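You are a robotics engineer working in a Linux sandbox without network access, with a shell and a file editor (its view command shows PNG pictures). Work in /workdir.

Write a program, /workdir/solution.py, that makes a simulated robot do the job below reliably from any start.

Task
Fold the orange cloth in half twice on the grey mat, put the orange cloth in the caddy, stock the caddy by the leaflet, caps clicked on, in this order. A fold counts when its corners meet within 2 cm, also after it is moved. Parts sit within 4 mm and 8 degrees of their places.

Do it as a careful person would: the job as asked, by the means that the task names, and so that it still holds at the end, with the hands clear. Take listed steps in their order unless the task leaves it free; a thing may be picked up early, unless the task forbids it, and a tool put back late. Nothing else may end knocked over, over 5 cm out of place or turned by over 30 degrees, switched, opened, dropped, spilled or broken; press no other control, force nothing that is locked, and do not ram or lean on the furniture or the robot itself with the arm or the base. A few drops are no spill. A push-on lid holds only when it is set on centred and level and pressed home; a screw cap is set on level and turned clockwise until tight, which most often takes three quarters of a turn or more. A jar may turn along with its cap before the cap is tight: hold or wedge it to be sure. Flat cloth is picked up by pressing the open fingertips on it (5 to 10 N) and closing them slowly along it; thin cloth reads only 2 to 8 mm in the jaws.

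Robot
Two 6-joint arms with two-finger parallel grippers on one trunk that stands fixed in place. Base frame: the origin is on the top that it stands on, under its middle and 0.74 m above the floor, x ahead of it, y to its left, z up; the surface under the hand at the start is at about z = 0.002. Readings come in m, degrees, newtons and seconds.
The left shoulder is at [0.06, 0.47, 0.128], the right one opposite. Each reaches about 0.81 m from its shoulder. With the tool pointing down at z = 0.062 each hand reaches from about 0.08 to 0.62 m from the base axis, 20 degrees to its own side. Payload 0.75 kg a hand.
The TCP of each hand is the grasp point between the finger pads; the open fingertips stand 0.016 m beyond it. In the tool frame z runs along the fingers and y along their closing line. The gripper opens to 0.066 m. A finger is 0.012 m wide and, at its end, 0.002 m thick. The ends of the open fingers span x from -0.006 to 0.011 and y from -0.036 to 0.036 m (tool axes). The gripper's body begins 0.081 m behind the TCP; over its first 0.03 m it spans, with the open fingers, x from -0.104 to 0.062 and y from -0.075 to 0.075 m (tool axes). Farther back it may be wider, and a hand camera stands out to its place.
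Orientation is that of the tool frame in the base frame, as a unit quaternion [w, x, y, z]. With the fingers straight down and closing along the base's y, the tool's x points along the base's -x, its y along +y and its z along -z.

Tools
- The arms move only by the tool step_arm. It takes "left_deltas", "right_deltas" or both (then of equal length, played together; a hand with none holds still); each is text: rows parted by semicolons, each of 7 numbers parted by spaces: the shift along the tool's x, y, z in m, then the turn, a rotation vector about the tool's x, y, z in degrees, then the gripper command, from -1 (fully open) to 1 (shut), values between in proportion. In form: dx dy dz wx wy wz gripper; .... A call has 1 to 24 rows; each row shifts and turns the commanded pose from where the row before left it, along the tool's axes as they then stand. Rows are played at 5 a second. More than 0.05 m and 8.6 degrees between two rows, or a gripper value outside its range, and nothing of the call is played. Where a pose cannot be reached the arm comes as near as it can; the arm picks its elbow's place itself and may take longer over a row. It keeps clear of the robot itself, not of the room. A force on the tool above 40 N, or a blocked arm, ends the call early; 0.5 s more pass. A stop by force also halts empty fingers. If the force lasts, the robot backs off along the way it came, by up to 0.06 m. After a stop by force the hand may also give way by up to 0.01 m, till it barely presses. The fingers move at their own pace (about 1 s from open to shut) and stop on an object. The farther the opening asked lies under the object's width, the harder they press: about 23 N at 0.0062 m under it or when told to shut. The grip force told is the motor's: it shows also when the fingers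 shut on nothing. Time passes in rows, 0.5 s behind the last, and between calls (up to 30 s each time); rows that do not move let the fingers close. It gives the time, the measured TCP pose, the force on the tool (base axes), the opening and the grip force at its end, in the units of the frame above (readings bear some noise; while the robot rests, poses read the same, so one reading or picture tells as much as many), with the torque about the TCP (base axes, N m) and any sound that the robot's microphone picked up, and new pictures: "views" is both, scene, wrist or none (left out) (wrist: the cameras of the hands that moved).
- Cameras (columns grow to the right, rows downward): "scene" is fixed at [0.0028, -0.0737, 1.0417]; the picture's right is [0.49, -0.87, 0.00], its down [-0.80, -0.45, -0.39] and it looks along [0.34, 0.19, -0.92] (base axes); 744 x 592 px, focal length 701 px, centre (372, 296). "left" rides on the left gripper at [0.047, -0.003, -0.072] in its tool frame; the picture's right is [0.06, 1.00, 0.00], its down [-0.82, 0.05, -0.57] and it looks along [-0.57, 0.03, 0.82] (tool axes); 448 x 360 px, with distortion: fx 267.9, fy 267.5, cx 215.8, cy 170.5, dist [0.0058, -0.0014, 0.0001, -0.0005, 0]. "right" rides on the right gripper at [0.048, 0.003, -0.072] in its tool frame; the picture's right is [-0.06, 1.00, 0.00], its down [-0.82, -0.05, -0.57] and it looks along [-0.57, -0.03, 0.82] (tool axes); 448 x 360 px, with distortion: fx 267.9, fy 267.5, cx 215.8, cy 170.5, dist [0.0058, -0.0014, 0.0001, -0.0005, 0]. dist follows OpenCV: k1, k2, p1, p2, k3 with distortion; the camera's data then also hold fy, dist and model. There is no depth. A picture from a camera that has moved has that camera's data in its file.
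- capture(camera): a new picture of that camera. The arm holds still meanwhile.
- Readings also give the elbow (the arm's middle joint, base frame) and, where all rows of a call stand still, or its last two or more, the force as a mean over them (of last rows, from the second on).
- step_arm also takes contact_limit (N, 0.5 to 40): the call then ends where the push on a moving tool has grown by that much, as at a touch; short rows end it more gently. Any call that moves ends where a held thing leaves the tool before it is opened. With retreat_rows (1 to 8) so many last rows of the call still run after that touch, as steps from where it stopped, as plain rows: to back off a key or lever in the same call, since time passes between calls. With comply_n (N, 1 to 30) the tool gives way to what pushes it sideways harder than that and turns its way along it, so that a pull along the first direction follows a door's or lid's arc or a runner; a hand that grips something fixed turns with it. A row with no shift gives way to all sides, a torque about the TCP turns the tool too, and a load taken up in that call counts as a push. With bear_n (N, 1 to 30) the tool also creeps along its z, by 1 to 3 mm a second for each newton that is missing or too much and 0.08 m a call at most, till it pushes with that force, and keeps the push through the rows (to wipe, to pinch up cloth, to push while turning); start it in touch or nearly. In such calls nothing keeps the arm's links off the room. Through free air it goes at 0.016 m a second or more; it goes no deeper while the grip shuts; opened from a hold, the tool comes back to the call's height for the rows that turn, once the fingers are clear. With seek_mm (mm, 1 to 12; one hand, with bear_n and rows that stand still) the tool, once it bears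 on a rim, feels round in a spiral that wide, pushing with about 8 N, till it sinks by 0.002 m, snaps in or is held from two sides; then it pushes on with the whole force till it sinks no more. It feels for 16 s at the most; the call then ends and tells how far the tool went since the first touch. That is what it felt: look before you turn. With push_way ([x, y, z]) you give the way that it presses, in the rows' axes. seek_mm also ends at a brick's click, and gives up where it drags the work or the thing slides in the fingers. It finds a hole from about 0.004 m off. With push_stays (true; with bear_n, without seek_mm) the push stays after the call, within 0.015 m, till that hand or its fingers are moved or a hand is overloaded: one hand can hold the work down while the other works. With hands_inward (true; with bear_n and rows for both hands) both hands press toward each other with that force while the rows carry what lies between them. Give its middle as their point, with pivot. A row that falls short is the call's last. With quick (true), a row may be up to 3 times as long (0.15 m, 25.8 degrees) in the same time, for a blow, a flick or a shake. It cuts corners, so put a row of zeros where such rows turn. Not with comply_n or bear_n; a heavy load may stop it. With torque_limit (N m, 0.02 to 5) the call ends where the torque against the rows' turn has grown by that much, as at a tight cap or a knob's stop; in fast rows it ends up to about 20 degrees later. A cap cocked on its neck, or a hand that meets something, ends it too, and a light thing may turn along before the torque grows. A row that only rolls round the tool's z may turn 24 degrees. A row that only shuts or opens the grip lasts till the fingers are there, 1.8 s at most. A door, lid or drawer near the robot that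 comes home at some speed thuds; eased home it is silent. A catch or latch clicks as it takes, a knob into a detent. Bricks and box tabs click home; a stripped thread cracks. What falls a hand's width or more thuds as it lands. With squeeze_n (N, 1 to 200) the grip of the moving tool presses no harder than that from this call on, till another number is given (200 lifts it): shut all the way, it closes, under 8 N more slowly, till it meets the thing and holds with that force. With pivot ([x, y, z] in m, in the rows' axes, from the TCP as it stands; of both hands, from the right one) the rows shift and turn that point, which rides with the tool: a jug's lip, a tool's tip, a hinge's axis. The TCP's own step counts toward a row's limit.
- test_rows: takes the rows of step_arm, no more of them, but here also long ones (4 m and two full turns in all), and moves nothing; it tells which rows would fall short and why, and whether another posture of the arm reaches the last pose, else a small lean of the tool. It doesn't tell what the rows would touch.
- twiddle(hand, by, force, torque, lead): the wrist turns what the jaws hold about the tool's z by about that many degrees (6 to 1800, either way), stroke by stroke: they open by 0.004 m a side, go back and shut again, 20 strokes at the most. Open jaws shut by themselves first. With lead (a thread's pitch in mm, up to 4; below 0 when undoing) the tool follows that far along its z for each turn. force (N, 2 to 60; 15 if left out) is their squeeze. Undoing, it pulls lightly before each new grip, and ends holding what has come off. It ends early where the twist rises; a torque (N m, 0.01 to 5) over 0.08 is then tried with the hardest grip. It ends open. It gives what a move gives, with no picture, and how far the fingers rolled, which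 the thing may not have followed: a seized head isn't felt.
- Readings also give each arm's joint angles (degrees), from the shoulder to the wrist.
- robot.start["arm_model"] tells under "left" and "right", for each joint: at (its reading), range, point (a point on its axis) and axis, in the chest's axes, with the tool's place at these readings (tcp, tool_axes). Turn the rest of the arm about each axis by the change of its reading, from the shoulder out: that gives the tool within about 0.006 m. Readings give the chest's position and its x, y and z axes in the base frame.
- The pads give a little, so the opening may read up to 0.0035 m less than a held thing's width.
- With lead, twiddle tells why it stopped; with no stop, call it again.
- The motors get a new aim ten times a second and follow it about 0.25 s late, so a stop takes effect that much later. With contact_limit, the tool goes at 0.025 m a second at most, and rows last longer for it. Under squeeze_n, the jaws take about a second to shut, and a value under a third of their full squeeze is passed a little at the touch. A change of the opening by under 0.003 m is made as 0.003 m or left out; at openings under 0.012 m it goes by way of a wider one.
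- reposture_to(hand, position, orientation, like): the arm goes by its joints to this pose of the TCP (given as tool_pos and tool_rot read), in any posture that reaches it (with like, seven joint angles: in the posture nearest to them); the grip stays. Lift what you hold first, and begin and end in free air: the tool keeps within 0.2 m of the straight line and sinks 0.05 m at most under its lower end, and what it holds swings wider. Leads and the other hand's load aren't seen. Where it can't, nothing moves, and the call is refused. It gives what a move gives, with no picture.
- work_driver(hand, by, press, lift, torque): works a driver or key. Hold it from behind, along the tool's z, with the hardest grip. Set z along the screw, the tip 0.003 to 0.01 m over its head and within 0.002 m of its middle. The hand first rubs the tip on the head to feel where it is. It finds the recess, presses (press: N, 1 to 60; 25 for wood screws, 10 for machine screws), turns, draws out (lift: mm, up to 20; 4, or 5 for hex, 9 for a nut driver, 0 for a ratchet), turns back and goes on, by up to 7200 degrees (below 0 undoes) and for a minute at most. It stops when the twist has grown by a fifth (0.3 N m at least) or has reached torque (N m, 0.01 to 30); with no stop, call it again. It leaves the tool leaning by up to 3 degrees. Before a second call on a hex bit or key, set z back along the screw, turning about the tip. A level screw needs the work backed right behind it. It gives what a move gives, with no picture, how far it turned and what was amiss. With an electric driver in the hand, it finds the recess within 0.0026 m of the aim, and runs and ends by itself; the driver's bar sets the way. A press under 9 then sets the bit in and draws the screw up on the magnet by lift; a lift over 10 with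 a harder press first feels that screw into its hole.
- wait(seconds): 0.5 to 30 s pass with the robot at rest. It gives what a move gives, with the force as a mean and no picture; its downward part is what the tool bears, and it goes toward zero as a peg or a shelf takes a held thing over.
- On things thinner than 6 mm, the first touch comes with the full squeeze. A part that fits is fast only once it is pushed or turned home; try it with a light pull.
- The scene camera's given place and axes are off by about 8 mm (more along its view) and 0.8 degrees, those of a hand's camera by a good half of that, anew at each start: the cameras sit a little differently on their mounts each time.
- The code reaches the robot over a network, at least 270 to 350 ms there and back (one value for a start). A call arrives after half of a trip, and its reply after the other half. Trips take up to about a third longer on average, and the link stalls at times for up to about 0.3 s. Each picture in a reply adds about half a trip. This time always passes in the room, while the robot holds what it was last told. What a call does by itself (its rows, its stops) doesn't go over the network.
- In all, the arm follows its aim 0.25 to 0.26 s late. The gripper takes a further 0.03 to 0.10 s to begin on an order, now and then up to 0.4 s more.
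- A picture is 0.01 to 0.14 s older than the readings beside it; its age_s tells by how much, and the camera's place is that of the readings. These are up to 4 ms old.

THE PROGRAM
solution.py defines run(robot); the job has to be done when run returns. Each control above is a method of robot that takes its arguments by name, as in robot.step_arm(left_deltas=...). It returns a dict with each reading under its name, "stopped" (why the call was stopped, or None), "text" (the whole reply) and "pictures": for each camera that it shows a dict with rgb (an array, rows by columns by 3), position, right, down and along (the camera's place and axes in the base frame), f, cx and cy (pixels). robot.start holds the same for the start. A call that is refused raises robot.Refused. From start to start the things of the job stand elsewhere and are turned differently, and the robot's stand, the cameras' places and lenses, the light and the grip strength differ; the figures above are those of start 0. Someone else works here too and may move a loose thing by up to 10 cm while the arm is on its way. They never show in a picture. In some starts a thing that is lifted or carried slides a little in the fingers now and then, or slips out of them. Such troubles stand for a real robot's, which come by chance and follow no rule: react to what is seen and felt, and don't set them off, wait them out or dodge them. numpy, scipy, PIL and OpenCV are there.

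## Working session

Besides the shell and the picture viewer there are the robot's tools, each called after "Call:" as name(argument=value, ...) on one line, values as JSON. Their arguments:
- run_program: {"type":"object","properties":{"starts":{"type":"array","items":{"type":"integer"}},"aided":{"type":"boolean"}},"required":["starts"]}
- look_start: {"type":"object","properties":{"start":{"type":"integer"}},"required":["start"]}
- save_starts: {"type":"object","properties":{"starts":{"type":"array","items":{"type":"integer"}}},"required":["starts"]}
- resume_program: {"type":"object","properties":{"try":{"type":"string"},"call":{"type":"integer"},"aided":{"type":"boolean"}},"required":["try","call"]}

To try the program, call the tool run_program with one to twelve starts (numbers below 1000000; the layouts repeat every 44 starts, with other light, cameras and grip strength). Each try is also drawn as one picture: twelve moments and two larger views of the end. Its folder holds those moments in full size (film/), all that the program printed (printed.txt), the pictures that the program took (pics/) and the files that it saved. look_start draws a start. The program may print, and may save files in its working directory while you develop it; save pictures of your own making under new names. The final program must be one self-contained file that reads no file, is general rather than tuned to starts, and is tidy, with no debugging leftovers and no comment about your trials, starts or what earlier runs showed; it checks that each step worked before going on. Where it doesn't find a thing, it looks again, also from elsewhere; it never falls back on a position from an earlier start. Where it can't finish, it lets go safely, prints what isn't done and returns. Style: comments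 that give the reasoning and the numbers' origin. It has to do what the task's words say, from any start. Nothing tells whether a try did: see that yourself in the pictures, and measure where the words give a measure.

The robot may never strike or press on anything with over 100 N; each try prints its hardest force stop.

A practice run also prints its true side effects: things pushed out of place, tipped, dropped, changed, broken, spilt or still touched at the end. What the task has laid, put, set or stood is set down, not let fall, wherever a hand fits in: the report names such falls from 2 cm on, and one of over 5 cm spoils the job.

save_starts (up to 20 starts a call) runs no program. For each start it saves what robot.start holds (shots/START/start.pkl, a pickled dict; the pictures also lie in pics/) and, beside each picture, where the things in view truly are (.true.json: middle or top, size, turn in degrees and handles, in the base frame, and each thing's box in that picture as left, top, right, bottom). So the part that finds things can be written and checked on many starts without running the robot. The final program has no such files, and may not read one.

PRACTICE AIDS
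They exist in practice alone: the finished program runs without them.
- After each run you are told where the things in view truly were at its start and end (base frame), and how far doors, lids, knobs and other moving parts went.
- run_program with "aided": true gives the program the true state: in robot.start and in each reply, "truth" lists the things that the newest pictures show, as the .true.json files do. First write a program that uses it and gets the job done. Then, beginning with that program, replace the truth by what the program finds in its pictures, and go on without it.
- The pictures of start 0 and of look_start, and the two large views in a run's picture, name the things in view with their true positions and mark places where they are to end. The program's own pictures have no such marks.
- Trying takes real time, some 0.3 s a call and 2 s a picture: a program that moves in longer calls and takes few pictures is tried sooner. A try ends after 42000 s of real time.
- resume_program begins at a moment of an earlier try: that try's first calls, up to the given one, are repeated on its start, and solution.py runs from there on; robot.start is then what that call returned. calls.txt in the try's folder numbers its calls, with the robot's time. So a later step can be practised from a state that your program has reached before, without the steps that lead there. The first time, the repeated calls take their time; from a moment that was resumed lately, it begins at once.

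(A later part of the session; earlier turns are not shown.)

```bash
cd /workdir; cat src/b_view.py
```

```text
# ---------------------------------------------------------------------------------------------
# Pictures, and the calibration of the arms from them
# ---------------------------------------------------------------------------------------------

# Sizes of the mat and the caddy, measured in pictures. The caddy's own frame has x along the
# row of sockets, from the first to the last of the leaflet, and y from them toward the tray.
MAT_HALF = np.array([0.21, 0.19])
MAT_TOP = 0.002
BLOCK = (np.array([-0.1, -0.125, 0.0]), np.array([0.1, -0.063, 0.024]))
TRAY = (np.array([-0.1, -0.063, 0.0]), np.array([0.1, 0.125, 0.034]))
TRAY_MIDDLE = np.array([0.0, 0.031, 0.004])
TRAY_HALF = np.array([0.096, 0.09])
SOCKETS = np.array([[x, -0.094, 0.024] for x in (-0.07025, -0.01925, 0.02875, 0.07075)])
SOCKET_RADII = (0.0165, 0.0215, 0.013, 0.0175)
SOCKET_DEPTH = 0.02

# Colours are told by ln(red / green) and ln(blue / green), which shade hardly changes. Each
# camera's cast is taken out by bringing the wooden top to these values.
WOOD = np.array([0.25, -0.48])


class Edges:
    """Points on a thing's edges, with the edge's direction and the normals of both its faces."""

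    def __init__(self, rows):
        self.at, self.along, self.first, self.second = (np.array(c, float) for c in zip(*rows))


def box_edges(low, high, spacing=0.009):
    rows, axes = [], np.eye(3)
    for a, i, j in itertools.product(range(3), (0, 1), (0, 1)):
        b, c = (a + 1) % 3, (a + 2) % 3
        count = max(1, int((high[a] - low[a]) / spacing))
        for t in (np.arange(count) + 0.5) / count:
            p = np.empty(3)
            p[a], p[b], p[c] = low[a] + (high[a] - low[a]) * t, (low, high)[i][b], (low, high)[j][c]
            rows.append((p, axes[a], axes[b] * (2 * i - 1), axes[c] * (2 * j - 1)))
    return rows


MAT_EDGES = Edges(r for r in box_edges(np.r_[-MAT_HALF, 0], np.r_[MAT_HALF, MAT_TOP])
                  if r[0][2] == MAT_TOP)
CADDY_EDGES = Edges(r for r in box_edges(*BLOCK) + box_edges(*TRAY) if r[0][1] != TRAY[0][1])
RIM_EDGES = Edges((centre + radius * toward(a), toward(a + 90), -toward(a), -toward(a))
                  for centre, radius in zip(SOCKETS, SOCKET_RADII) for a in range(0, 360, 15))


def finger_lines(opening, sign):
    """The corners of a fingertip and the directions of the two long edges that outline the finger
    in its hand's camera (tool frame; triangulated from pictures at several openings)."""
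    near, far = (np.array([x, sign * opening / 2, TIP[2]]) for x in (0.0074, -0.0028))
    return near, far, np.array([0.18, sign * 0.511, -1]), np.array([-0.363, sign * 0.101, -1])


def finger_edges(opening):
    rows = []
    for sign in (-1, 1):
        near, far, outer, inner = finger_lines(opening, sign)
        for start, way, steps, out in ((near, outer, np.linspace(0.002, 0.03, 14), [1, 0, 0]),
                                       (far, inner, np.linspace(0.003, 0.055, 20), [0, -sign, 0]),
                                       (near, far - near, np.linspace(0.2, 0.8, 6), [0, -sign, 0])):
            rows += [(start + way * t, unit(way), out, out) for t in steps]
    return Edges(rows)


def read_pose(reply, side):
    turn = Rotation.from_quat(np.roll(reply[side + "_tool_rot"], -1))
    return np.array(reply[side + "_tool_pos"], float), turn.as_matrix()


def sample(image, pixels, order=1, outside=None):
    mode = {"mode": "nearest"} if outside is None else {"cval": outside}
    return ndimage.map_coordinates(image, [pixels[..., 1], pixels[..., 0]], order=order, **mode)


def blobs(mask, least):
    """The connected parts of a mask with at least so many pixels, the largest first."""
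    count, labels, stats, _ = cv2.connectedComponentsWithStats(mask.astype(np.uint8))
    order = sorted(range(1, count), key=lambda k: -stats[k, cv2.CC_STAT_AREA])
    return [labels == k for k in order if stats[k, cv2.CC_STAT_AREA] >= least]


def grow(mask, pixels):
    """The mask widened by so many pixels, or narrowed for a negative number."""
    disc = cv2.getStructuringElement(cv2.MORPH_ELLIPSE, (2 * abs(pixels) + 1,) * 2)
    return (cv2.dilate if pixels > 0 else cv2.erode)(mask.astype(np.uint8), disc) > 0


class View:
    """A hand camera's picture with the best estimate of where it was taken."""

    def __init__(self, reply, side, world):
        picture = reply["pictures"][side]
        self.side, self.world, self.rgb = side, world, picture["rgb"]
        self.shape = self.rgb.shape[:2]
        self.opening = reply[side + "_opening"]
        p, R = read_pose(reply, side)
        self.joints = inverse(side, p, R)
        axes = np.array([picture["right"], picture["down"], picture["along"]]).T
        self.given_mount = R.T @ (picture["position"] - p), R.T @ axes
        self.given_focal = np.array([picture["f"], picture.get("fy", picture["f"])])
        self.centre = np.array([picture["cx"], picture["cy"]]) - 0.5
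        self.radial = picture.get("dist", [0.0])[0]
        self.play = np.zeros(6)     # what the arm's model misses in this one posture
        self.smooth = cv2.GaussianBlur(self.rgb.astype(np.float32), (0, 0), 0.7) + 4
        world.mounts.setdefault(side, self.given_mount)
        self.balance()
        self.place()

    def balance(self):
        cast = self.world.casts.get(self.side, np.zeros(2))
        image = self.smooth * np.exp([-cast[0], 0, -cast[1]]).astype(np.float32)
        red, green, blue = np.moveaxis(image, 2, 0)
        level = image.mean(axis=2)
        self.light = np.log(level)
        self.red, self.blue = np.log(red / green), np.log(blue / green)
        # Differences instead of ratios keep a blurred edge in its place.
        self.tealness, self.warmth = (green - red) / level, (red - blue) / level

    def place(self):
        """Take up the newest calibration."""
        self.tool = self.world.tool_pose(self.side, self.joints, self.play)
        self.at, self.axes = self.world.camera_pose(self.side, self.tool)
        self.focal = self.given_focal * (1 + self.world.arm(self.side)[FOCAL] / 100)
        mask = np.zeros(self.shape, np.uint8)
        for sign in (-1, 1):
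            near, far, outer, inner = finger_lines(self.opening, sign)
            # The last two corners take in the bulge at the finger's root.
            corners = [near, far, far + inner * 0.085, near + outer * 0.055,
                       near + outer * 0.046 + [0.005, 0, 0], near + outer * 0.046 + [0.005, sign * 0.05, 0],
                       near + outer * 0.07 + [-0.03, sign * 0.05, 0]]
            outline = self.pixels(self.from_tool(np.array(corners)))
            cv2.fillConvexPoly(mask, cv2.convexHull(np.round(outline).astype(np.int32)), 1)
        self.free = ~grow(mask, 3)

    def from_tool(self, points):
        return self.tool[0] + points @ self.tool[1].T

    def depth(self, points):
        return (points - self.at) @ self.axes[:, 2]

    def pixels(self, points):
        local = (points - self.at) @ self.axes
        flat = local[..., :2] / np.maximum(local[..., 2:], 0.005)
        bulge = 1 + self.radial * np.minimum((flat ** 2).sum(-1, keepdims=True), 2)
        return flat * bulge * self.focal + self.centre

    def rays(self, pixels):
        flat = (np.asarray(pixels, float) - self.centre) / self.focal
        flat = flat / (1 + self.radial * (flat ** 2).sum(-1, keepdims=True))
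        return np.concatenate([flat, np.ones_like(flat[..., :1])], axis=-1) @ self.axes.T

    def on_plane(self, pixels, z):
        rays = self.rays(pixels)
        return self.at + rays * (z - self.at[2]) / np.minimum(rays[..., 2:], -1e-3)

    def sees(self, points):
        return (sample(self.free, self.pixels(points), 0, False) > 0) & (self.depth(points) > 0.02)

    def find_edges(self, points, along, outward, image, span, least, free=None):
        """Search across predicted edges for where the image falls most steeply going outward.

        Gives the indices of the points with such a fall, its pixels and the pixel normals.
        """
        start = self.pixels(points)
        tangent = unit(self.pixels(points + along * 1e-3) - start)
        normal = tangent[:, ::-1] * [1, -1]
        normal *= np.sign(((self.pixels(points + outward * 1e-3) - start) * normal).sum(1))[:, None]
        steps = np.arange(-span - 2, span + 2.1, 0.5)
        line = start[:, None] + steps[None, :, None] * normal[:, None]
        profile = np.mean([sample(image, line + k * tangent[:, None]) for k in (-1.5, 0, 1.5)], 0)
        steps, fall = steps[2:-2], profile[:, :-4] - profile[:, 4:]
        fall = fall * sample(self.free if free is None else free, line[:, 2:-2], 0, False)
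        peak = np.argmax(fall * (1 - 0.3 * np.abs(steps) / span), 1).clip(1, len(steps) - 2)
        before, top, after = (fall[np.arange(len(points)), peak + k] for k in (-1, 0, 1))
        shift = 0.25 * (before - after) / np.minimum(before - 2 * top + after, -1e-6)
        found = start + (steps[peak] + shift.clip(-0.5, 0.5))[:, None] * normal
        good = np.flatnonzero((top > least) & (before > 0) & (after > 0) & (self.depth(points) > 0.02))
        return good, found[good], normal[good]

    def slopes(self, points, normals):
        """How far the points' pixels move along the normals for a m of their own motion."""
        local = (points - self.at) @ self.axes
        scaled = normals * self.focal / local[:, 2:]
        along = -(scaled * local[:, :2]).sum(1, keepdims=True) / local[:, 2:]
        return np.hstack([scaled, along]) @ self.axes.T

    def teal(self):
        return (self.red < -0.3) & (self.blue > -0.42) & (self.blue < 0.1 - 0.1 * self.red)

    def grey(self):
        return (np.abs(self.red) < 0.15) & (np.abs(self.blue) < 0.25)

    def orange(self):
        return (self.red > 0.2 - 0.36 * self.blue) & (self.blue < -0.2) & (self.red < -1.5 * self.blue)


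def moved(pose, change):
    """A pose shifted by change[:3] (mm) and turned by change[3:] about its own origin."""
    return pose[0] + change[:3] * 1e-3, rot(change[3:]) @ pose[1]


def difference(pose, other):
    return np.r_[(pose[0] - other[0]) * 1e3, rotvec(pose[1] @ other[1].T)]


# What is unknown about an arm, with its likely size (mm, degrees, degrees per N m, per cent).
# The tool is some mm and 2 to 6 degrees off its reading and the camera about 5 mm and 0.4 degrees
# off its given mount; these terms explain that to about 1 mm and 0.15 degrees, the PLAY.
ZEROS, SAG, STAND, MOUNT, FOCAL = slice(0, 6), slice(6, 12), slice(12, 18), slice(18, 24), 24
ARM_SPREAD = np.r_[1.5, 1, 1.2, 2.5, 2.5, 2, 0.01, 0.04, 0.4, 0.7, 0.7, 2,
                   6, 3, 3, 0.25, 0.25, 0.01, 4, 4, 4, 0.25, 0.25, 0.25, 0.5]
PLAY = np.r_[0.8, 0.8, 0.8, 0.15, 0.15, 0.15]
# The caddy may rest with one end on the mat, hence its leeway in height and tilt.
THING_SPREAD = {"mat": np.r_[30, 30, 0.05, 0.01, 0.01, 6], "caddy": np.r_[30, 30, 0.6, 0.15, 0.15, 8]}
SLOTS = {"left": slice(0, 25), "right": slice(25, 50), "mat": slice(50, 56), "caddy": slice(56, 62)}


class World:
    """One least-squares estimate of both arms' errors and of the mat's and caddy's poses."""

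    def __init__(self):
        self.state, self.prior = np.zeros(62), np.zeros(62)
        self.cov = np.diag(np.r_[ARM_SPREAD, ARM_SPREAD, THING_SPREAD["mat"], THING_SPREAD["caddy"]] ** 2)
        self.rough, self.mounts, self.casts = {}, {}, {}

    def arm(self, side):
        return self.state[SLOTS[side]]

    def pose(self, thing):
        return moved(self.rough[thing], self.state[SLOTS[thing]])

    def point(self, thing, own):
        p, R = self.pose(thing)
        return p + np.asarray(own) @ R.T

    def own(self, thing, points):
        p, R = self.pose(thing)
        return (points - p) @ R

    def put(self, thing, x, y, yaw):
        """Start afresh from a rough pose of the thing."""
        slot = SLOTS[thing]
        self.rough[thing] = np.array([x, y, 0.0]), rot_z(yaw)
        self.state[slot] = self.prior[slot] = 0
        self.cov[slot, :] = self.cov[:, slot] = 0
        self.cov[slot, slot] = np.diag(THING_SPREAD[thing] ** 2)

    def tool_pose(self, side, joints, play=np.zeros(6), errors=None):
        """Where the tool truly is at these joint readings."""
        e = self.arm(side) if errors is None else errors
        p, R, _, _ = forward(side, joints + e[ZEROS] + e[SAG] * gravity_torque(side, joints))
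        origin, tilt = moved((SHOULDER[side], np.eye(3)), e[STAND])
        return moved((origin + tilt @ (p - SHOULDER[side]), tilt @ R), play)

    def joints_for(self, side, pose):
        """The joint readings at which the tool truly has this pose."""
        e = self.arm(side)
        origin, tilt = moved((SHOULDER[side], np.eye(3)), e[STAND])
        joints = inverse(side, SHOULDER[side] + tilt.T @ (pose[0] - origin), tilt.T @ pose[1]) - e[ZEROS]
        return joints - e[SAG] * gravity_torque(side, joints)

    def camera_pose(self, side, tool, errors=None):
        e = self.arm(side) if errors is None else errors
        p, R = moved(self.mounts[side], e[MOUNT])
        return tool[0] + tool[1] @ p, tool[1] @ R

    def learn_cast(self, views):
        """The commonest warm colour in a camera's pictures of the table is the wood's."""
        side = views[0].side
        old = self.casts.get(side, np.zeros(2))
        warm = np.concatenate([np.stack([v.red, v.blue], -1)[v.free & (v.light > 4)][::5] for v in views])
        counts, reds, blues = np.histogram2d(*(warm + old).T, (np.arange(0.1, 0.48, 0.01),
                                                               np.arange(-0.72, -0.27, 0.01)))
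        i, j = np.unravel_index(ndimage.gaussian_filter(counts, 3).argmax(), counts.shape)
        self.casts[side] = np.array([reds[i], blues[j]]) - WOOD
        for view in views:
            view.balance()

    def sightings(self, view, thing, span):
        """Edge points of a thing in a view: a list of (points, their pixels, pixel normals)."""
        if thing == "fingers":
            e = finger_edges(view.opening)
            points, R = view.from_tool(e.at), view.tool[1]
            i, found, normal = view.find_edges(points, e.along @ R.T, e.first @ R.T, -view.light, span,
                                               0.25, np.ones(view.shape, bool))
            return [(points[i], found, normal)]
        p, R = self.pose(thing)
        plans = {"mat": [(MAT_EDGES, -view.warmth, span, 0.15)],
                 "caddy": [(CADDY_EDGES, view.tealness, span, 0.15), (RIM_EDGES, view.light, min(span, 8), 0.12)]}
        result = []
        for e, image, reach, least in plans[thing]:
            points, along, first, second = p + e.at @ R.T, e.along @ R.T, e.first @ R.T, e.second @ R.T
            keep = view.sees(points)
            if e is CADDY_EDGES:    # only its outline: there one face is seen and the other is not
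                sight = view.at - points
                keep &= ((sight * first).sum(1) > 0) != ((sight * second).sum(1) > 0)
            outward = (first + second) * ([1, 1, 0] if e is MAT_EDGES else 1)
            i, found, normal = view.find_edges(points[keep], along[keep], outward[keep], image, reach, least)
            inside, outside = found - 2.5 * normal, found + 2.5 * normal
            if e is MAT_EDGES:
                fits = (sample(view.warmth, inside) < 0.3) & (sample(view.tealness, inside) < 0.2)
                fits &= sample(view.red, outside) < 0.45
            else:
                fits = sample(view.tealness, outside if e is RIM_EDGES else inside) > 0.2
            result.append((points[keep][i][fits], found[fits], normal[fits]))
        return result

    def adjust(self, views, things, spans, keep=True):
        """Fit the estimate to the things' edges in these views, searching ever closer (pixels).

        With keep the result becomes the prior knowledge, so a view should be kept only once.
        """
        weight = np.linalg.inv(self.cov)
        for span in spans:
            normal, gradient, plays = weight.copy(), weight @ (self.state - self.prior), []
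            for view in views:
                view.place()
                H, g = self.equations(view, things, span)
                own = np.linalg.inv(H[-6:, -6:] + np.diag(PLAY ** -2.0))
                pull = g[-6:] + view.play / PLAY ** 2
                normal += H[:-6, :-6] - H[:-6, -6:] @ own @ H[-6:, :-6]
                gradient += g[:-6] - H[:-6, -6:] @ own @ pull
                plays.append((own @ pull, own @ H[-6:, :-6]))
            step = -np.linalg.solve(normal, gradient)
            self.state += step
            for view, (alone, coupled) in zip(views, plays):
                view.play = view.play - alone - coupled @ step
        if keep:
            self.prior, self.cov = self.state.copy(), np.linalg.inv(normal)
        for view in views:
            view.place()

    def equations(self, view, things, span):
        """Normal equations of one view in the state and, last, the view's own play."""
        side, size, camera = view.side, len(self.state) + 6, (view.at, view.axes)
        motion = np.zeros((6, size))    # of the camera, for each unknown
        for k, change in enumerate(np.eye(FOCAL + 1)[:FOCAL] * 1e-3):
            errors = self.arm(side) + change
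            tool = self.tool_pose(side, view.joints, view.play, errors)
            motion[:, SLOTS[side].start + k] = difference(self.camera_pose(side, tool, errors), camera) * 1e3
        for k, change in enumerate(np.eye(6) * 1e-3):
            motion[:, k - 6] = difference(self.camera_pose(side, moved(view.tool, change)), camera) * 1e3
        on_mount = np.zeros(size, bool)
        on_mount[SLOTS[side]][MOUNT] = True

        def rigid(slopes, arms):
            return np.hstack([slopes * 1e-3, np.radians(np.cross(arms, slopes))])

        H, g = np.zeros((size, size)), np.zeros(size)
        for thing in things:
            for points, found, normal in self.sightings(view, thing, span):
                shown, slopes = view.pixels(points), view.slopes(points, normal)
                J = -rigid(slopes, points - view.at) @ motion
                if thing == "fingers":
                    J *= on_mount
                else:
                    J[:, SLOTS[thing]] = rigid(slopes, points - self.pose(thing)[0])
                J[:, SLOTS[side].start + FOCAL] = ((shown - view.centre) * normal).sum(1) / 100
                miss = ((shown - found) * normal).sum(1)
                # Neighbouring points share their errors, so each counts as good to 1 pixel only.
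                scale = max(1.0, span / 5)
                weights = 1 / (scale ** 2 + (miss * 1.5) ** 2)
                H += J.T @ (J * weights[:, None])
                g += J.T @ (weights * miss)
        return H, g

    def support(self, views, thing):
        """How many points of each kind of the thing's edges lie within a pixel of the estimate."""
        return np.sum([[np.sum(np.abs(((view.pixels(points) - found) * normal).sum(1)) < 1)
                        for points, found, normal in self.sightings(view, thing, 4)] for view in views], 0)

    def copy(self):
        return [part.copy() for part in (self.state, self.prior, self.cov, self.rough)]

    def restore(self, saved, views=()):
        self.state, self.prior, self.cov, self.rough = (part.copy() for part in saved)
        for view in views:
            view.play = np.zeros(6)
            view.place()


class Map:
    """A square grid over the table, for what the views show as seen from straight above."""

    def __init__(self, low, high, cell):
        self.low, self.cell = np.array(low[:2], float), cell
        self.shape = tuple(np.ceil((np.array(high[:2]) - self.low) / cell).astype(int)[::-1])

    def points(self, z):
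        rows, columns = np.indices(self.shape)
        return self.to_table(np.stack([columns, rows], -1), z)

    def to_table(self, cells, z):
        xy = self.low + np.asarray(cells) * self.cell
        return np.concatenate([xy, np.full_like(xy[..., :1], z)], axis=-1)

    def to_cells(self, points):
        return (np.asarray(points)[..., :2] - self.low) / self.cell

    def warp(self, view, image, z):
        """The image on the plane at height z, and where the view sees that plane."""
        points = self.points(z)
        return sample(image.astype(np.float32), view.pixels(points)), view.sees(points)


TABLE = Map((-0.1, -0.65), (0.7, 0.65), 0.005)


def find_rectangle(views, colour, half, z):
    """x, y and yaw (up to half a turn) of the rectangle that this colour fills best, or None."""
    votes, seen = np.zeros(TABLE.shape), np.zeros(TABLE.shape)
    for view in views:
        mask, visible = TABLE.warp(view, colour(view), z)
        votes += (2 * mask - 1) * visible
        seen += visible
    votes = (votes / np.maximum(seen, 1)).astype(np.float32)
    reach = int(norm(half) / TABLE.cell) + 6
    offsets = np.moveaxis(np.indices((2 * reach + 1,) * 2)[::-1] - reach, 0, -1) * TABLE.cell
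    best = (0.15 * 4 * half.prod() / TABLE.cell ** 2, None)    # less than that is no find
    for yaw in range(0, 180, 3):
        beyond = (np.abs(offsets @ rot_z(yaw)[:2, :2]) - half).max(-1)
        # The colour should fill the rectangle and be missing from a band around it.
        kernel = np.where(beyond < 0, 1, np.where(beyond < 0.025, -1, 0)).astype(np.float32)
        score = cv2.filter2D(votes, -1, kernel, borderType=cv2.BORDER_CONSTANT)
        _, top, _, cell = cv2.minMaxLoc(score)
        if top > best[0]:
            best = top, (*TABLE.to_table(cell, z)[:2], yaw)
    return best[1]


WIDE = (30, 22, 16, 11, 8, 6, 4, 3, 3)      # 6 degrees of error are 28 pixels
CLOSE = (8, 5, 3, 3)


def find_caddy(world, views, others=()):
    """Find the caddy anew. Its outline leaves the heading open; the sockets' rims settle it."""
    rough = find_rectangle(views, View.teal, np.array([0.1, 0.125]), 0.02)
    if rough is None:
        return False
    saved, tries = world.copy(), []
    for quarter in range(4):
        world.put("caddy", rough[0], rough[1], rough[2] + 90 * quarter)
        world.adjust(views, ("caddy", *others), WIDE, keep=False)
        outline, rims = world.support(views, "caddy")
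        tries.append((outline + 2 * rims, rims, world.copy()))
        world.restore(saved, views)
    _, rims, best = max(tries, key=lambda t: t[0])
    if rims >= 15:
        world.restore(best, views)
    return rims >= 15
```

```bash
cd /workdir; cat src/c_arm.py; cat dev/hook.py dev/build.py dev/cl.py
```

```text
# ---------------------------------------------------------------------------------------------
# Moving the arms
# ---------------------------------------------------------------------------------------------

ROWS_PER_CALL = 24
ROW_TURN = 6.0      # of the 8.6 degrees that a row may turn; the rest is room for the trailing
TRAVEL = 0.03       # m a row (0.15 m/s) in free air
SAFE_Z = 0.19       # the fingertips then clear the tallest part, 0.118, with a cap in them


def trailing(side, joints, way):
    """How far each joint's command lies ahead of its reading; way (-1 to 1) is how it last turned.

    Measured in free air: the friction has a fixed part and one that grows with the load, and the
    shoulder also droops under the load.
    """
    load = gravity_torque(side, joints)
    friction = np.array([0.12, 0.15, 0.1, 0.12, 0.12, 0.12]) + np.array([0, 0.1, 0.07, 0, 0, 0]) * np.abs(load)
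    return way * friction - np.array([0, 0.17, 0, 0, 0, 0]) * load


class Arms:
    """Both arms, addressed in true poses.

    Rows are steps from the last command, which is never told. It is taken to lie ahead of the
    joint readings by the trailing, so each move also makes up for what the one before fell short.
    """

    def __init__(self, robot, world):
        self.robot, self.world, self.reply = robot, world, robot.start
        self.way = {side: np.zeros(6) for side in SHOULDER}
        self.jaws = {side: self.opening(side) for side in SHOULDER}

    def joints(self, side):
        return inverse(side, *read_pose(self.reply, side))

    def pose(self, side):
        return self.world.tool_pose(side, self.joints(side))

    def tip(self, side):
        p, R = self.pose(side)
        return p + R @ TIP

    def opening(self, side):
        return self.reply[side + "_opening"]

    def play(self, tracks, look=False, **options):
        """Run equally long tracks of (joint readings, opening), one per hand, as rows."""
        count = len(next(iter(tracks.values())))
        for first in range(0, count, ROWS_PER_CALL):
            rows = {side + "_deltas": self.rows(side, track[first:first + ROWS_PER_CALL])
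                    for side, track in tracks.items()}
            last = first + ROWS_PER_CALL >= count
            self.reply = self.robot.step_arm(**rows, views="wrist" if look and last else "none", **options)
            dbg_move(self, {s: t[first:first + ROWS_PER_CALL] for s, t in tracks.items()}, options)  #DBG
            if self.reply["stopped"]:
                return False
        return True

    def rows(self, side, track):
        before, lines = self.joints(side), []
        p0, R0 = forward(side, before + trailing(side, before, self.way[side]))[:2]
        for joints, self.jaws[side] in track:
            # A joint that is asked for a tenth of a degree or more counts as turning that way.
            self.way[side] = np.clip(self.way[side] + 20 * (joints - before), -1, 1)
            p, R = forward(side, joints + trailing(side, joints, self.way[side]))[:2]
            grip = np.clip(1 - 2 * self.jaws[side] / FULL_OPENING, -1, 1)
            lines.append(" ".join(f"{v:.6f}" for v in (*R0.T @ (p - p0), *rotvec(R0.T @ R), grip)))
            before, p0, R0 = joints, p, R
        return "; ".join(lines)

    def track(self, routes, step):
        """Tracks along routes of poses; the hands pass their n-th poses at the same time."""
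        tracks = {side: [] for side in routes}
        here = {side: self.pose(side) for side in routes}
        for leg in zip(*routes.values()):
            count = 1
            for side, end in zip(routes, leg):
                swing, roll = swing_and_roll(side, here[side], end)
                count = max(count, norm(end[0] - here[side][0]) / step, np.hypot(norm(swing), roll) / ROW_TURN)
            count = int(np.ceil(count))
            for side, end in zip(routes, leg):
                poses = between(side, here[side], end, np.arange(1, count + 1) / count)
                tracks[side] += [(self.world.joints_for(side, pose), self.jaws[side]) for pose in poses]
                here[side] = end
        return tracks

    def move_all(self, routes, step=TRAVEL, rest=0, look=False, **options):
        tracks = self.track(routes, step)
        # A picture is up to 0.14 s older than its readings, so the hand rests a row before it.
        rest = max(rest, int(look))
        return self.play({side: t + t[-1:] * rest for side, t in tracks.items()}, look, **options)

    def move(self, side, *route, **options):
        return self.move_all({side: route}, **options)

    def set_jaws(self, openings, rows=1, look=False, **options):
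        tracks = {side: [(self.joints(side), o)
                         for o in np.linspace(self.jaws[side], opening, rows + 1)[1:]]
                  for side, opening in openings.items()}
        return self.play(tracks, look, **options)

    def settle(self, poses, within=0.001, tries=3):
        """Move again till the fingertips lie this close to where the poses put them."""
        for _ in range(tries):
            off = {side: [pose] for side, pose in poses.items()
                   if norm(self.tip(side) - pose[0] - pose[1] @ TIP) > within}
            if off:
                self.move_all(off, rest=1)

    def view(self, side):
        """The hand's picture at the end of the last move, or a new one."""
        if side not in self.reply.get("pictures", {}):
            self.reply = {**self.reply, "pictures": self.robot.capture(camera=side)["pictures"]}
        return View(self.reply, side, self.world)

    def look(self, poses):
        self.move_all({side: [pose] for side, pose in poses.items()}, look=True)
        return [self.view(side) for side in poses]


# ---------------------------------------------------------------------------------------------
# The first look round
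# ---------------------------------------------------------------------------------------------

def survey_pose(x, y, yaw):
    return np.array([x, y, 0.27]), tool_rot(yaw, -12)


# Places over the table from which the cameras cover all that the hands can reach. The fingers hide
# the lower corners of a picture, so the views overlap and turn.
SURVEY = [{"left": survey_pose(*left), "right": survey_pose(*right)} for left, right in (
    ((0.33, 0.42, 0), (0.27, -0.16, 10)), ((0.30, 0.24, 0), (0.25, -0.30, 40)),
    ((0.33, 0.20, -50), (0.36, -0.34, 90)), ((0.27, 0.32, -110), (0.20, -0.22, -10)),
    ((0.30, 0.42, -150), (0.40, -0.26, 130)), ((0.42, 0.36, -120), (0.30, -0.22, 60)))]
PARKED = {"left": (np.array([0.30, 0.36, 0.27]), tool_rot(-20)),
          "right": (np.array([0.28, -0.44, 0.27]), tool_rot(20))}


def check_poses(side, target, turns, leans, height):
    """Reachable poses that look at the target from several sides."""
    outward = heading(target - SHOULDER[side])
    poses = [looking_at(target, outward + turn, lean, height) for turn, lean in zip(turns, leans)]
    return [pose for pose in poses if reachable(side, *pose) and pose[0][0] < 0.45]


def survey(arms):
    """Find the mat and the caddy, and calibrate both arms on them. Gives the views."""
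    world = arms.world
    arms.set_jaws({side: FULL_OPENING for side in SHOULDER})
    views = [view for poses in SURVEY for view in arms.look(poses)]
    for side in SHOULDER:
        own = [view for view in views if view.side == side]
        world.mounts[side] = (np.mean([v.given_mount[0] for v in own], 0),
                              Rotation.from_matrix([v.given_mount[1] for v in own]).mean().as_matrix())
        world.learn_cast(own)
    world.adjust(views, ("fingers",), WIDE)

    mat = find_rectangle(views, View.grey, MAT_HALF, MAT_TOP)
    if mat is None:
        raise Trouble("the mat was not found")
    world.put("mat", *mat)
    if not find_caddy(world, [view for view in views if view.side == "left"], ("mat",)):
        raise Trouble("the caddy was not found")
    world.adjust(views, ("mat", "caddy"), WIDE, keep=False)

    # Lower and leaning postures, like those of the work, pin the joints' zeros down.
    middle = world.pose("mat")[0]
    for offset, turns, leans in (((0.12, 0.1), (-25, 25), (25, 10)), ((-0.1, 0.1), (-70, 0, 70), (0, 20, 0)),
                                 ((0.1, -0.1), (-40, 40), (-15, 15))):
        for pose in check_poses("right", middle + [*offset, 0], turns, leans, 0.16):
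            views += arms.look({"right": pose})
    arms.move("right", PARKED["right"])
    for target, turns, leans in ((world.point("caddy", SOCKETS.mean(0)), (-100, -35, 35, 100), (0, -15, 0, 0)),
                                 (middle + [-0.05, 0.13, 0], (-20, 15), (15, 30)),
                                 (middle + [0.08, 0.08, 0], (0,), (35,))):
        for pose in check_poses("left", target, turns, leans, 0.18):
            views += arms.look({"left": pose})
    arms.move("left", PARKED["left"])
    world.adjust(views, ("mat", "caddy"), WIDE)
    return views
# ---- dev only ----
import pickle, os, sys, time, traceback
np.set_printoptions(precision=4, suppress=True, linewidth=220)
LOG = []; TAG = ['']; OFF = [0]
def dbg(*a):
    with open('dbg.txt', 'a') as f: print(*a, file=f)
def dbg_tag(t): TAG[0] = t; dbg('##', t)
def dbg_img(name, im):
    os.makedirs('dbg', exist_ok=True); cv2.imwrite('dbg/%03d_%s.jpg' % (len(LOG) - 1, name), im)
def dbg_move(arms, tracks, options):
    r = arms.reply; LOG[-1][1]['_state'] = arms.world.state.copy()
    extra = [l for l in r['text'].split('\n') if not l.startswith(('left_', 'right_', 'chest', 'left joints', 'right joints', 'time_s', 'truth', 'stops so far'))]
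    for s in tracks:
        dbg('%3d %4.0f' % (len(LOG) - 1, r['time_s']), s[0], 'n%d' % len(tracks[s]), np.round(arms.tip(s), 4), 'e', np.round(difference(arms.pose(s), arms.world.tool_pose(s, tracks[s][-1][0])), 1), 'F', r[s + '_contact_force'], 'op', r[s + '_opening'], r[s + '_grasp_force'], options or '', str(extra)[:300] if extra else '')
def dbg_truth(name):
    for _, r in LOG[::-1]:
        for t in r.get('truth', []):
            if t['name'] == name: return t
class Rec:
    def __init__(s, robot):
        s.r = robot; s.start = robot.start; s.Refused = robot.Refused; LOG.append(('start', dict(robot.start)))
    def __getattr__(s, name):
        def f(**k):
            r = getattr(s.r, name)(**k); d = dict(r); d['_call'] = (name, k); LOG.append((TAG[0], d)); return r
        return f
def dbg_key(r): return tuple(np.round(np.r_[r['time_s'], r['left_tool_pos'], r['right_tool_pos']], 4).tolist())
def dbg_save(name, arms, **extra):
    """state for resuming at the present call"""
    a = {k: v for k, v in vars(arms).items() if k not in ('robot', 'world', 'reply')}
    pickle.dump((dbg_key(arms.reply), dict(vars(arms.world)), a, extra), open('state_%s_%d.pkl' % (name, OFF[0] + len(LOG) - 1), 'wb'))
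    dbg('saved', name, OFF[0] + len(LOG) - 1, arms.reply['time_s'])
def dbg_resume(robot):
    """arms, extra for a resumed try, or None"""
    import glob
    if robot.start['time_s'] == 0: return None
    key = np.array(dbg_key(robot.start)); best = None
    for f in glob.glob('/workdir/runs/*/state_*.pkl'):
        try: k, w, a, extra = pickle.load(open(f, 'rb'))
        except Exception: continue
        d = np.abs(np.array(k) - key) @ np.r_[0.001, np.ones(6)]
        if best is None or d < best[0]: best = d, f, w, a, extra
    d, f, w, a, extra = best; dbg('resumed', f, d); OFF[0] = int(f[:-4].split('_')[-1])
    world = World(); vars(world).update(w); arms = Arms(robot, world); vars(arms).update({k: v for k, v in a.items() if k not in ('told', 'lead')})
    return arms, extra
def dbg_begin(robot):
    got = dbg_resume(robot)
    if got: return got[0]
    arms = Arms(robot, World()); survey(arms); w = arms.world
    for s in SHOULDER: dbg(s, np.round(w.arm(s), 1))
    for t, n in (('mat', 'grey mat'), ('caddy', 'teal cleaning caddy')): dbg(t, w.pose(t)[0], heading(w.pose(t)[1][:, 0]), dbg_truth(n))
    dbg_save('survey', arms); return arms
def dev_run(robot, main):
    try: main(Rec(robot))
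    except Exception: dbg(traceback.format_exc()); print(traceback.format_exc()[-1500:])
    finally:
        for _, r in LOG:
            if 'pictures' in r: r['pictures'] = {c: {**P, 'rgb': None, 'png': cv2.imencode('.png', P['rgb'])[1]} for c, P in r['pictures'].items()}
        pickle.dump(LOG, open('log.pkl', 'wb'))
"""build.py dev [experiment.py] | final | lib"""
import sys,glob,re
parts=[open(f).read().rstrip('\n')+'\n' for f in sorted(glob.glob('/workdir/src/*.py'))]
src='\n\n'.join(parts)
if sys.argv[1]=='final':
    src='\n'.join(l for l in src.split('\n') if not l.rstrip().endswith('#DBG'))
    assert 'dbg' not in src.lower()
    open('/workdir/solution.py','w').write(src)
else:
    src=src.replace('def run(robot):','def main(robot):')+'\n\n'+open('/workdir/dev/hook.py').read()
    open('/workdir/dev/lib.py','w').write(src)
    if sys.argv[1]=='dev':
        if len(sys.argv)>2:src+='\n\n'+open(sys.argv[2]).read()
        src+='\n\ndef run(robot):\n    dev_run(robot, main)\n'
        open('/workdir/solution.py','w').write(src)
compile(src,'s','exec')
def tip_pose(p,R):return np.asarray(p,float)-R@TIP,R
def scene(arms,tag=''):
    dbg_tag(tag);r=arms.robot.capture(camera='scene');t=dbg_truth('orange cloth')
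    c=np.array(t['own_corners']);dbg('cloth',c.tolist(),t['lies_open'],t['top_z'],'sides',np.round(norm(c-np.roll(c,1,0)),3),{k:v for k,v in t.items() if k not in('name','centre','corners','top_z','own_corners','lies_open')});return c,np.array(t['centre'])
def best_rot(side,pts,yaw,period=180,turn_cost=.5):
    out=heading(pts[0]-SHOULDER[side]);y0=out+wrap(yaw-out,period);best=(1e9,)
    for l in range(0,50,5):
        for d in range(-90,91,10):
            R=tool_rot(y0+d,l);ps=[tip_pose(p,R) for p in pts]
            if all(reachable(side,*p) for p in ps):
                best=min(best,(l+abs(d)*turn_cost+2*max(0,60-min(inverse(side,*p)[2] for p in ps)),l,d))
    dbg('rot',side,y0,best);return tool_rot(y0+best[2],best[1])
def low(R):return .0051*np.sqrt(1-min(1,R[2,2]**2))
def pinch(arms,poses,opening=.03,force=5,z=.007):
    """poses: side->(xy,R)"""
    up=lambda h:{s:tip_pose(at_height(p,h+low(R)),R) for s,(p,R) in poses.items()}
    for s in poses:arms.jaws[s]=opening
    arms.move_all({s:[p] for s,p in up(.08).items()})
    arms.move_all({s:[p] for s,p in up(.035).items()},step=.02,rest=1,look=True)
    arms.move_all({s:[p] for s,p in up(.015).items()},step=.01,rest=1)
    arms.settle(up(.013),.002,2)
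    arms.move_all({s:[p] for s,p in up(z).items()},step=.01,rest=1)
    for s in poses:
        way=(-arms.pose(s)[1][2]).round(4).tolist()
        arms.play({s:[(arms.joints(s),opening)]*6},bear_n=force,push_way=way)
        q=arms.joints(s);steps=list(np.arange(opening-.005,.0119,-.005))+[0]
        if not arms.play({s:[(q,o) for o in steps]},bear_n=force,push_way=way,look=True):arms.set_jaws({s:0},look=True)
def lifted(arms,s,dz,d=(0,0,0)):
    p,R=arms.pose(s);return p+UP*dz+d,R
def overview(arms):
    m=arms.world.pose('mat')[0];arms.jaws.update(left=.066,right=.066)
    arms.move_all({'left':[PARKED['left']],'right':[survey_pose(.3,-.26,40)]},look=True)
```

View /workdir/start0/pics/000_scene.png

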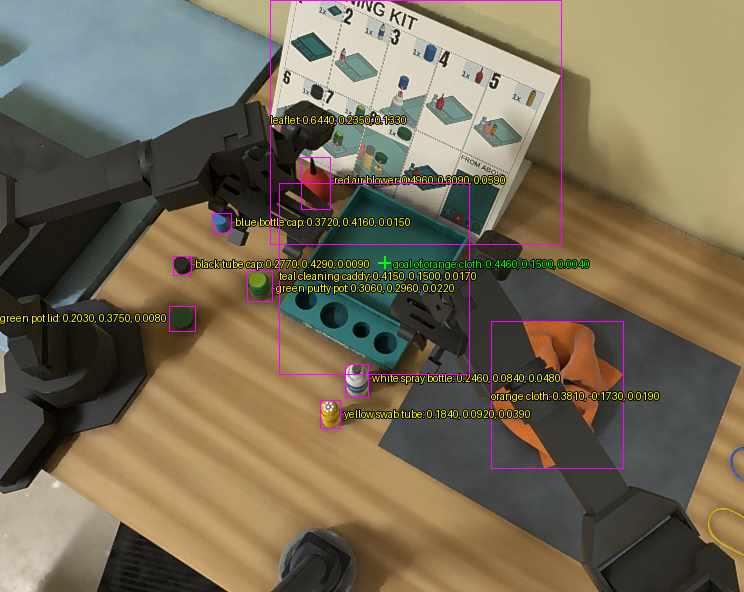

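```bash
cd /workdir; cat dev/x3.py dev/x4.py dev/x5.py dev/logv.py dev/replay.py dev/mont.py; ls runs; ls shots/0 shots/0/pics; cat shots/0/pics/*scene*.true.json | head -c 5000
```

```text
exec(open('/workdir/dev/cl.py').read())
def main(robot):
    arms=dbg_begin(robot);w=arms.world
    c,mid=scene(arms,'begin');P={}
    for s,k in(('left',3),('right',2)):
        d=unit(at_height(mid-c[k],0));p=c[k]+d*.02
        P[s]=p,best_rot(s,[at_height(p,.003),at_height(p,.1)],heading(d))
    pinch(arms,P,opening=.028)
    arms.move_all({s:[lifted(arms,s,.06)] for s in P},step=.012,look=True);scene(arms,'lift')
    m=w.pose('mat')[0];yc=min(m[1]+.06,-.12);h=.11
    def both(x,z,lean):return {'left':tip_pose([x,yc+h,z],tool_rot(-55,lean)),'right':tip_pose([x,yc-h,z],tool_rot(55,lean))}
    def go(*ps,**k):arms.move_all({s:[p[s] for p in ps] for s in P},**k)
    go(both(.45,.2,30),both(.48,.31,35),step=.02,rest=5,look=True);scene(arms,'hang')
    go(both(.50,.25,35),both(.45,.16,30),step=.02);scene(arms,'half')
    go(both(.33,.07,20),both(.24,.03,15),both(.23,.010,15),step=.015,look=True);scene(arms,'laid')
    arms.set_jaws({s:.03 for s in P},rows=3);arms.move_all({s:[lifted(arms,s,.05),lifted(arms,s,.15)] for s in P},step=.02)
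    overview(arms);dbg_save('flat',arms);scene(arms,'end')
exec(open('/workdir/dev/cl.py').read())
def main(robot):
    arms=dbg_begin(robot);w=arms.world
    c,mid=scene(arms,'begin');P={}
    P={'left':(c[0]+[-.012,-.010,0],tool_rot(-88,38)),'right':(c[1]+[-.012,.012,0],tool_rot(88,10))}
    pinch(arms,P,opening=.02)
    end={'left':np.array([.235,-.022,0]),'right':np.array([.228,-.265,0])}
    arms.move_all({s:[lifted(arms,s,.02)] for s in P},step=.006,look=True);scene(arms,'lift')
    def arc(ts):return {s:[tip_pose(at_height(P[s][0]+(end[s]-P[s][0])*(1-np.cos(t))/2,.012+.085*np.sin(t)),P[s][1]) for t in np.radians(ts)] for s in P}
    arms.move_all(arc([30,50,70,90]),step=.015,look=True);scene(arms,'top')
    arms.move_all(arc([110,130,150,165]),step=.015,look=True);scene(arms,'down')
    arms.move_all(arc([180]),step=.01,look=True);scene(arms,'down2')
    arms.set_jaws({s:.025 for s in P},rows=1,look=True);arms.move_all({s:[lifted(arms,s,.03)] for s in P},step=.01,look=True)
    arms.move_all({s:[lifted(arms,s,.1)] for s in P},step=.02)
    overview(arms);dbg_save('fold1',arms);scene(arms,'end')
exec(open('/workdir/dev/cl.py').read())
def trial(arms,p,R,opening,mode,force=5,tag=''):
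    s='right';dbg_tag(tag)
    up=lambda h:tip_pose(at_height(p,h+low(R)),R)
    arms.jaws[s]=opening
    arms.move(s,up(.05),up(.018),step=.02,rest=1);arms.move(s,up(.007),step=.01,rest=1)
    way=(-arms.pose(s)[1][2]).round(4).tolist()
    arms.play({s:[(arms.joints(s),opening)]*4},bear_n=force,push_way=way)
    q=arms.joints(s)
    if mode=='one':ok=arms.play({s:[(q,0)]},bear_n=force,push_way=way)
    if mode=='plain':ok=arms.play({s:[(q,0)]})
    if mode=='sq':ok=arms.play({s:[(q,0)]*8},bear_n=force,push_way=way,squeeze_n=7)
    arms.set_jaws({s:0},squeeze_n=200)
    arms.move(s,up(.025),step=.01,look=True)
    arms.move(s,up(.009),step=.01);arms.set_jaws({s:opening+.01});arms.move(s,up(.04),look=True)
def main(robot):
    arms=dbg_begin(robot);w=arms.world
    c,mid=scene(arms,'begin');R=tool_rot(90,0)
    for p,o,mode in(((.40,-.22),.03,'one'),((.40,-.15),.02,'one'),((.40,-.08),.03,'plain'),((.33,-.08),.03,'sq'),((.33,-.15),.04,'one'),((.33,-.22),.025,'plain')):
        trial(arms,p,R,o,mode,tag=f'{o} {mode}')
    c,mid=scene(arms,'edge')
    for f,o,off in((.25,.03,.008),(.5,.03,0),(.75,.04,.012)):
        trial(arms,c[0]+(c[1]-c[0])*f-[off,0,0],R,o,'one',tag=f'edge {o} {off}')
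    overview(arms);scene(arms,'end')
import sys,pickle,cv2,numpy as np,glob
sys.path.insert(0,'/workdir/dev')
from mont import mont
def rundir(run):return sorted(glob.glob(f'/workdir/runs/{run}'))[-1]
def load(run):
    log=pickle.load(open(rundir(run)+'/log.pkl','rb'))
    for t,r in log:
        for P in r.get('pictures',{}).values():
            if P.get('rgb') is None:P['rgb']=cv2.imdecode(P['png'],1)
    return log
def pics(run,sel=None,cam=None,tag=None):
    log=load(run);out=[]
    for i,(t,r) in enumerate(log):
        if sel and i not in sel:continue
        if tag and not t.startswith(tag):continue
        for c,P in r.get('pictures',{}).items():
            if cam and c not in cam:continue
            im=np.ascontiguousarray(P['rgb'][...,::-1])
            if c=='scene' and cam!=['scene']:im=cv2.resize(im,(452,360),interpolation=cv2.INTER_AREA)[:,:448].copy()
            s=f'{i} {t} {c[0]}';cv2.putText(im,s,(3,20),0,0.7,(0,0,0),4);cv2.putText(im,s,(3,20),0,0.7,(0,255,255),1);out.append(im)
    return out
if __name__=='__main__':
    a=sys.argv;sel=[i for p in a[2].split(',') for i in range(int(p.split('-')[0]),int(p.split('-')[-1])+1)]
    ims=[i for run in a[1].split(',') for i in pics(run,sel,a[5].split(',') if len(a)>5 else None)]
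    mont(ims,'/workdir/dev/v/a.png',int(a[3]),float(a[4]));print(len(ims))
import sys;sys.path.insert(0,'/workdir/dev')
from lib import *
import lib
from logv import load
from mont import mont
lib.dbg_move=lambda *a:None
lib.dbg=lambda *a:print(*a)
class Replay:
    Refused=Exception
    def __init__(s,run):
        s.log=load(run);s.start=s.log[0][1];s.i=0
    def __getattr__(s,n):
        def f(**k):
            s.i+=1;return s.log[s.i][1]
        return f
def draw(v,things=('mat','caddy'),scale=1):
    im=cv2.resize(np.ascontiguousarray(v.rgb[...,::-1]),None,fx=scale,fy=scale,interpolation=cv2.INTER_CUBIC)
    w=v.world
    for t,es in(('mat',[MAT_EDGES]),('caddy',[CADDY_EDGES,RIM_EDGES])):
        if t not in things or t not in w.rough:continue
        for e in es:
            P=w.point(t,e.at)
            for p in v.pixels(P)[v.depth(P)>.02]:
                cv2.circle(im,tuple(np.clip((p+.5)*scale-.5,-1e4,1e4).round().astype(int).tolist()),1,(0,0,255),-1)
    return im
def offline_survey(run,last=None):
    log=load(run);w=World()
    allv=[]
    for i,(t,r) in enumerate(log):
        if i==0 or (t not in('','survey')):continue
        if last and i>last:break
        allv+=[View(r,s,w) for s in SHOULDER if s in r.get('pictures',{})]
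    views=allv[:12]
    for side in SHOULDER:
        own = [view for view in views if view.side == side]
        w.mounts[side] = (np.mean([v.given_mount[0] for v in own], 0),Rotation.from_matrix([v.given_mount[1] for v in own]).mean().as_matrix())
        w.learn_cast(own)
    w.adjust(views, ("fingers",), WIDE)
    w.put("mat", *find_rectangle(views, View.grey, MAT_HALF, MAT_TOP))
    assert find_caddy(w, [view for view in views if view.side == "left"], ("mat",))
    w.adjust(views, ("mat", "caddy"), WIDE, keep=False)
    for v in allv:v.balance()
    w.adjust(allv, ("mat", "caddy"), WIDE)
    return log,w,allv
import sys,cv2,numpy as np
def mont(files,out,cols=3,scale=1.0,label=True):
    ims=[]
    for f in files:
        im=cv2.imread(f) if isinstance(f,str) else f
        if scale!=1: im=cv2.resize(im,None,fx=scale,fy=scale,interpolation=cv2.INTER_AREA if scale<1 else cv2.INTER_CUBIC)
        if label and isinstance(f,str):
            im=im.copy(); t='/'.join(f.split('/')[-3:]).replace('/pics','').replace('.png','')
            cv2.putText(im,t,(3,14),0,0.45,(0,0,0),3);cv2.putText(im,t,(3,14),0,0.45,(0,255,255),1)
        ims.append(im)
    h=max(i.shape[0] for i in ims);w=max(i.shape[1] for i in ims)
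    rows=(len(ims)+cols-1)//cols
    M=np.zeros((rows*h,cols*w,3),np.uint8)
    for k,i in enumerate(ims): M[k//cols*h:k//cols*h+i.shape[0],k%cols*w:k%cols*w+i.shape[1]]=i
    cv2.imwrite(out,M)
if __name__=='__main__':
    mont(sys.argv[4:],sys.argv[1],int(sys.argv[2]),float(sys.argv[3]))
002_start0
003_start0
003_start2
003_start3
003_start5
004_start0
004_start3
005_start0
005_start1
005_start14
006_start0
006_start1
006_start14
007_start0
008_start0
009_start0
010_start0
011_start0
shots/0:
pics
start.pkl

shots/0/pics:
000_left.json
000_left.png
000_left.true.json
000_right.json
000_right.png
000_right.true.json
000_scene.json
000_scene.png
000_scene.true.json
{"time_s": 0.0, "things": [{"name": "orange cloth", "centre": [0.381, -0.173, 0.019], "corners": [[0.462, -0.253, 0.005], [0.499, -0.151, 0.007], [0.412, -0.032, 0.004], [0.276, -0.209, 0.003]], "top_z": 0.055, "own_corners": [[0.276, -0.209, 0.003], [0.348, -0.218, 0.003], [0.462, -0.253, 0.005], [0.412, -0.032, 0.004]], "lies_open": 0.42, "box": [491, 321, 623, 468]}, {"name": "grey mat", "top": [0.375, -0.195, 0.002], "size": [0.416, 0.376], "yaw": -90.0}, {"name": "caddy", "top": [0.446, 0.15, 0.004], "size": [0.192, 0.18], "yaw": -90.0}, {"name": "white spray bottle", "centre": [0.246, 0.084, 0.048], "size": [0.032, 0.032, 0.096], "yaw": -31.0, "tilt": 0, "foot_top_z": [0.0, 0.096], "box": [345, 364, 368, 397]}, {"name": "red air blower", "centre": [0.496, 0.309, 0.059], "size": [0.047, 0.047, 0.118], "yaw": -15.0, "tilt": 0, "foot_top_z": [0.0, 0.118], "box": [301, 157, 330, 209]}, {"name": "yellow swab tube", "centre": [0.184, 0.092, 0.039], "size": [0.025, 0.025, 0.077], "yaw": -4.0, "tilt": 0, "foot_top_z": [0.0, 0.077], "box": [320, 400, 340, 428]}, {"name": "green putty pot", "centre": [0.306, 0.296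, 0.022], "size": [0.034, 0.034, 0.044], "yaw": 154.0, "tilt": 0, "foot_top_z": [0.0, 0.044], "box": [247, 271, 272, 301]}, {"name": "blue bottle cap", "centre": [0.372, 0.416, 0.015], "size": [0.024, 0.024, 0.029], "yaw": -125.0, "tilt": 0, "foot_top_z": [0.0, 0.029], "box": [212, 213, 231, 233]}, {"name": "black tube cap", "centre": [0.277, 0.429, 0.009], "size": [0.026, 0.026, 0.017], "yaw": 158.0, "tilt": 0, "foot_top_z": [0.0, 0.017], "box": [173, 256, 191, 275]}, {"name": "green pot lid", "centre": [0.203, 0.375, 0.008], "size": [0.036, 0.036, 0.015], "yaw": 68.0, "tilt": 0, "foot_top_z": [0.0, 0.015], "box": [169, 306, 195, 331]}, {"name": "teal cleaning caddy", "centre": [0.415, 0.15, 0.017], "size": [0.2, 0.25, 0.034], "yaw": -90.0, "tilt": 0, "foot_top_z": [0.0, 0.034], "box": [279, 183, 469, 374]}, {"name": "leaflet", "centre": [0.644, 0.235, 0.133], "size": [0.42, 0.193, 0.265], "yaw": -90.0, "tilt": 0, "foot_top_z": [0.0, 0.265], "box": [270, 0, 561, 244]}]}
```

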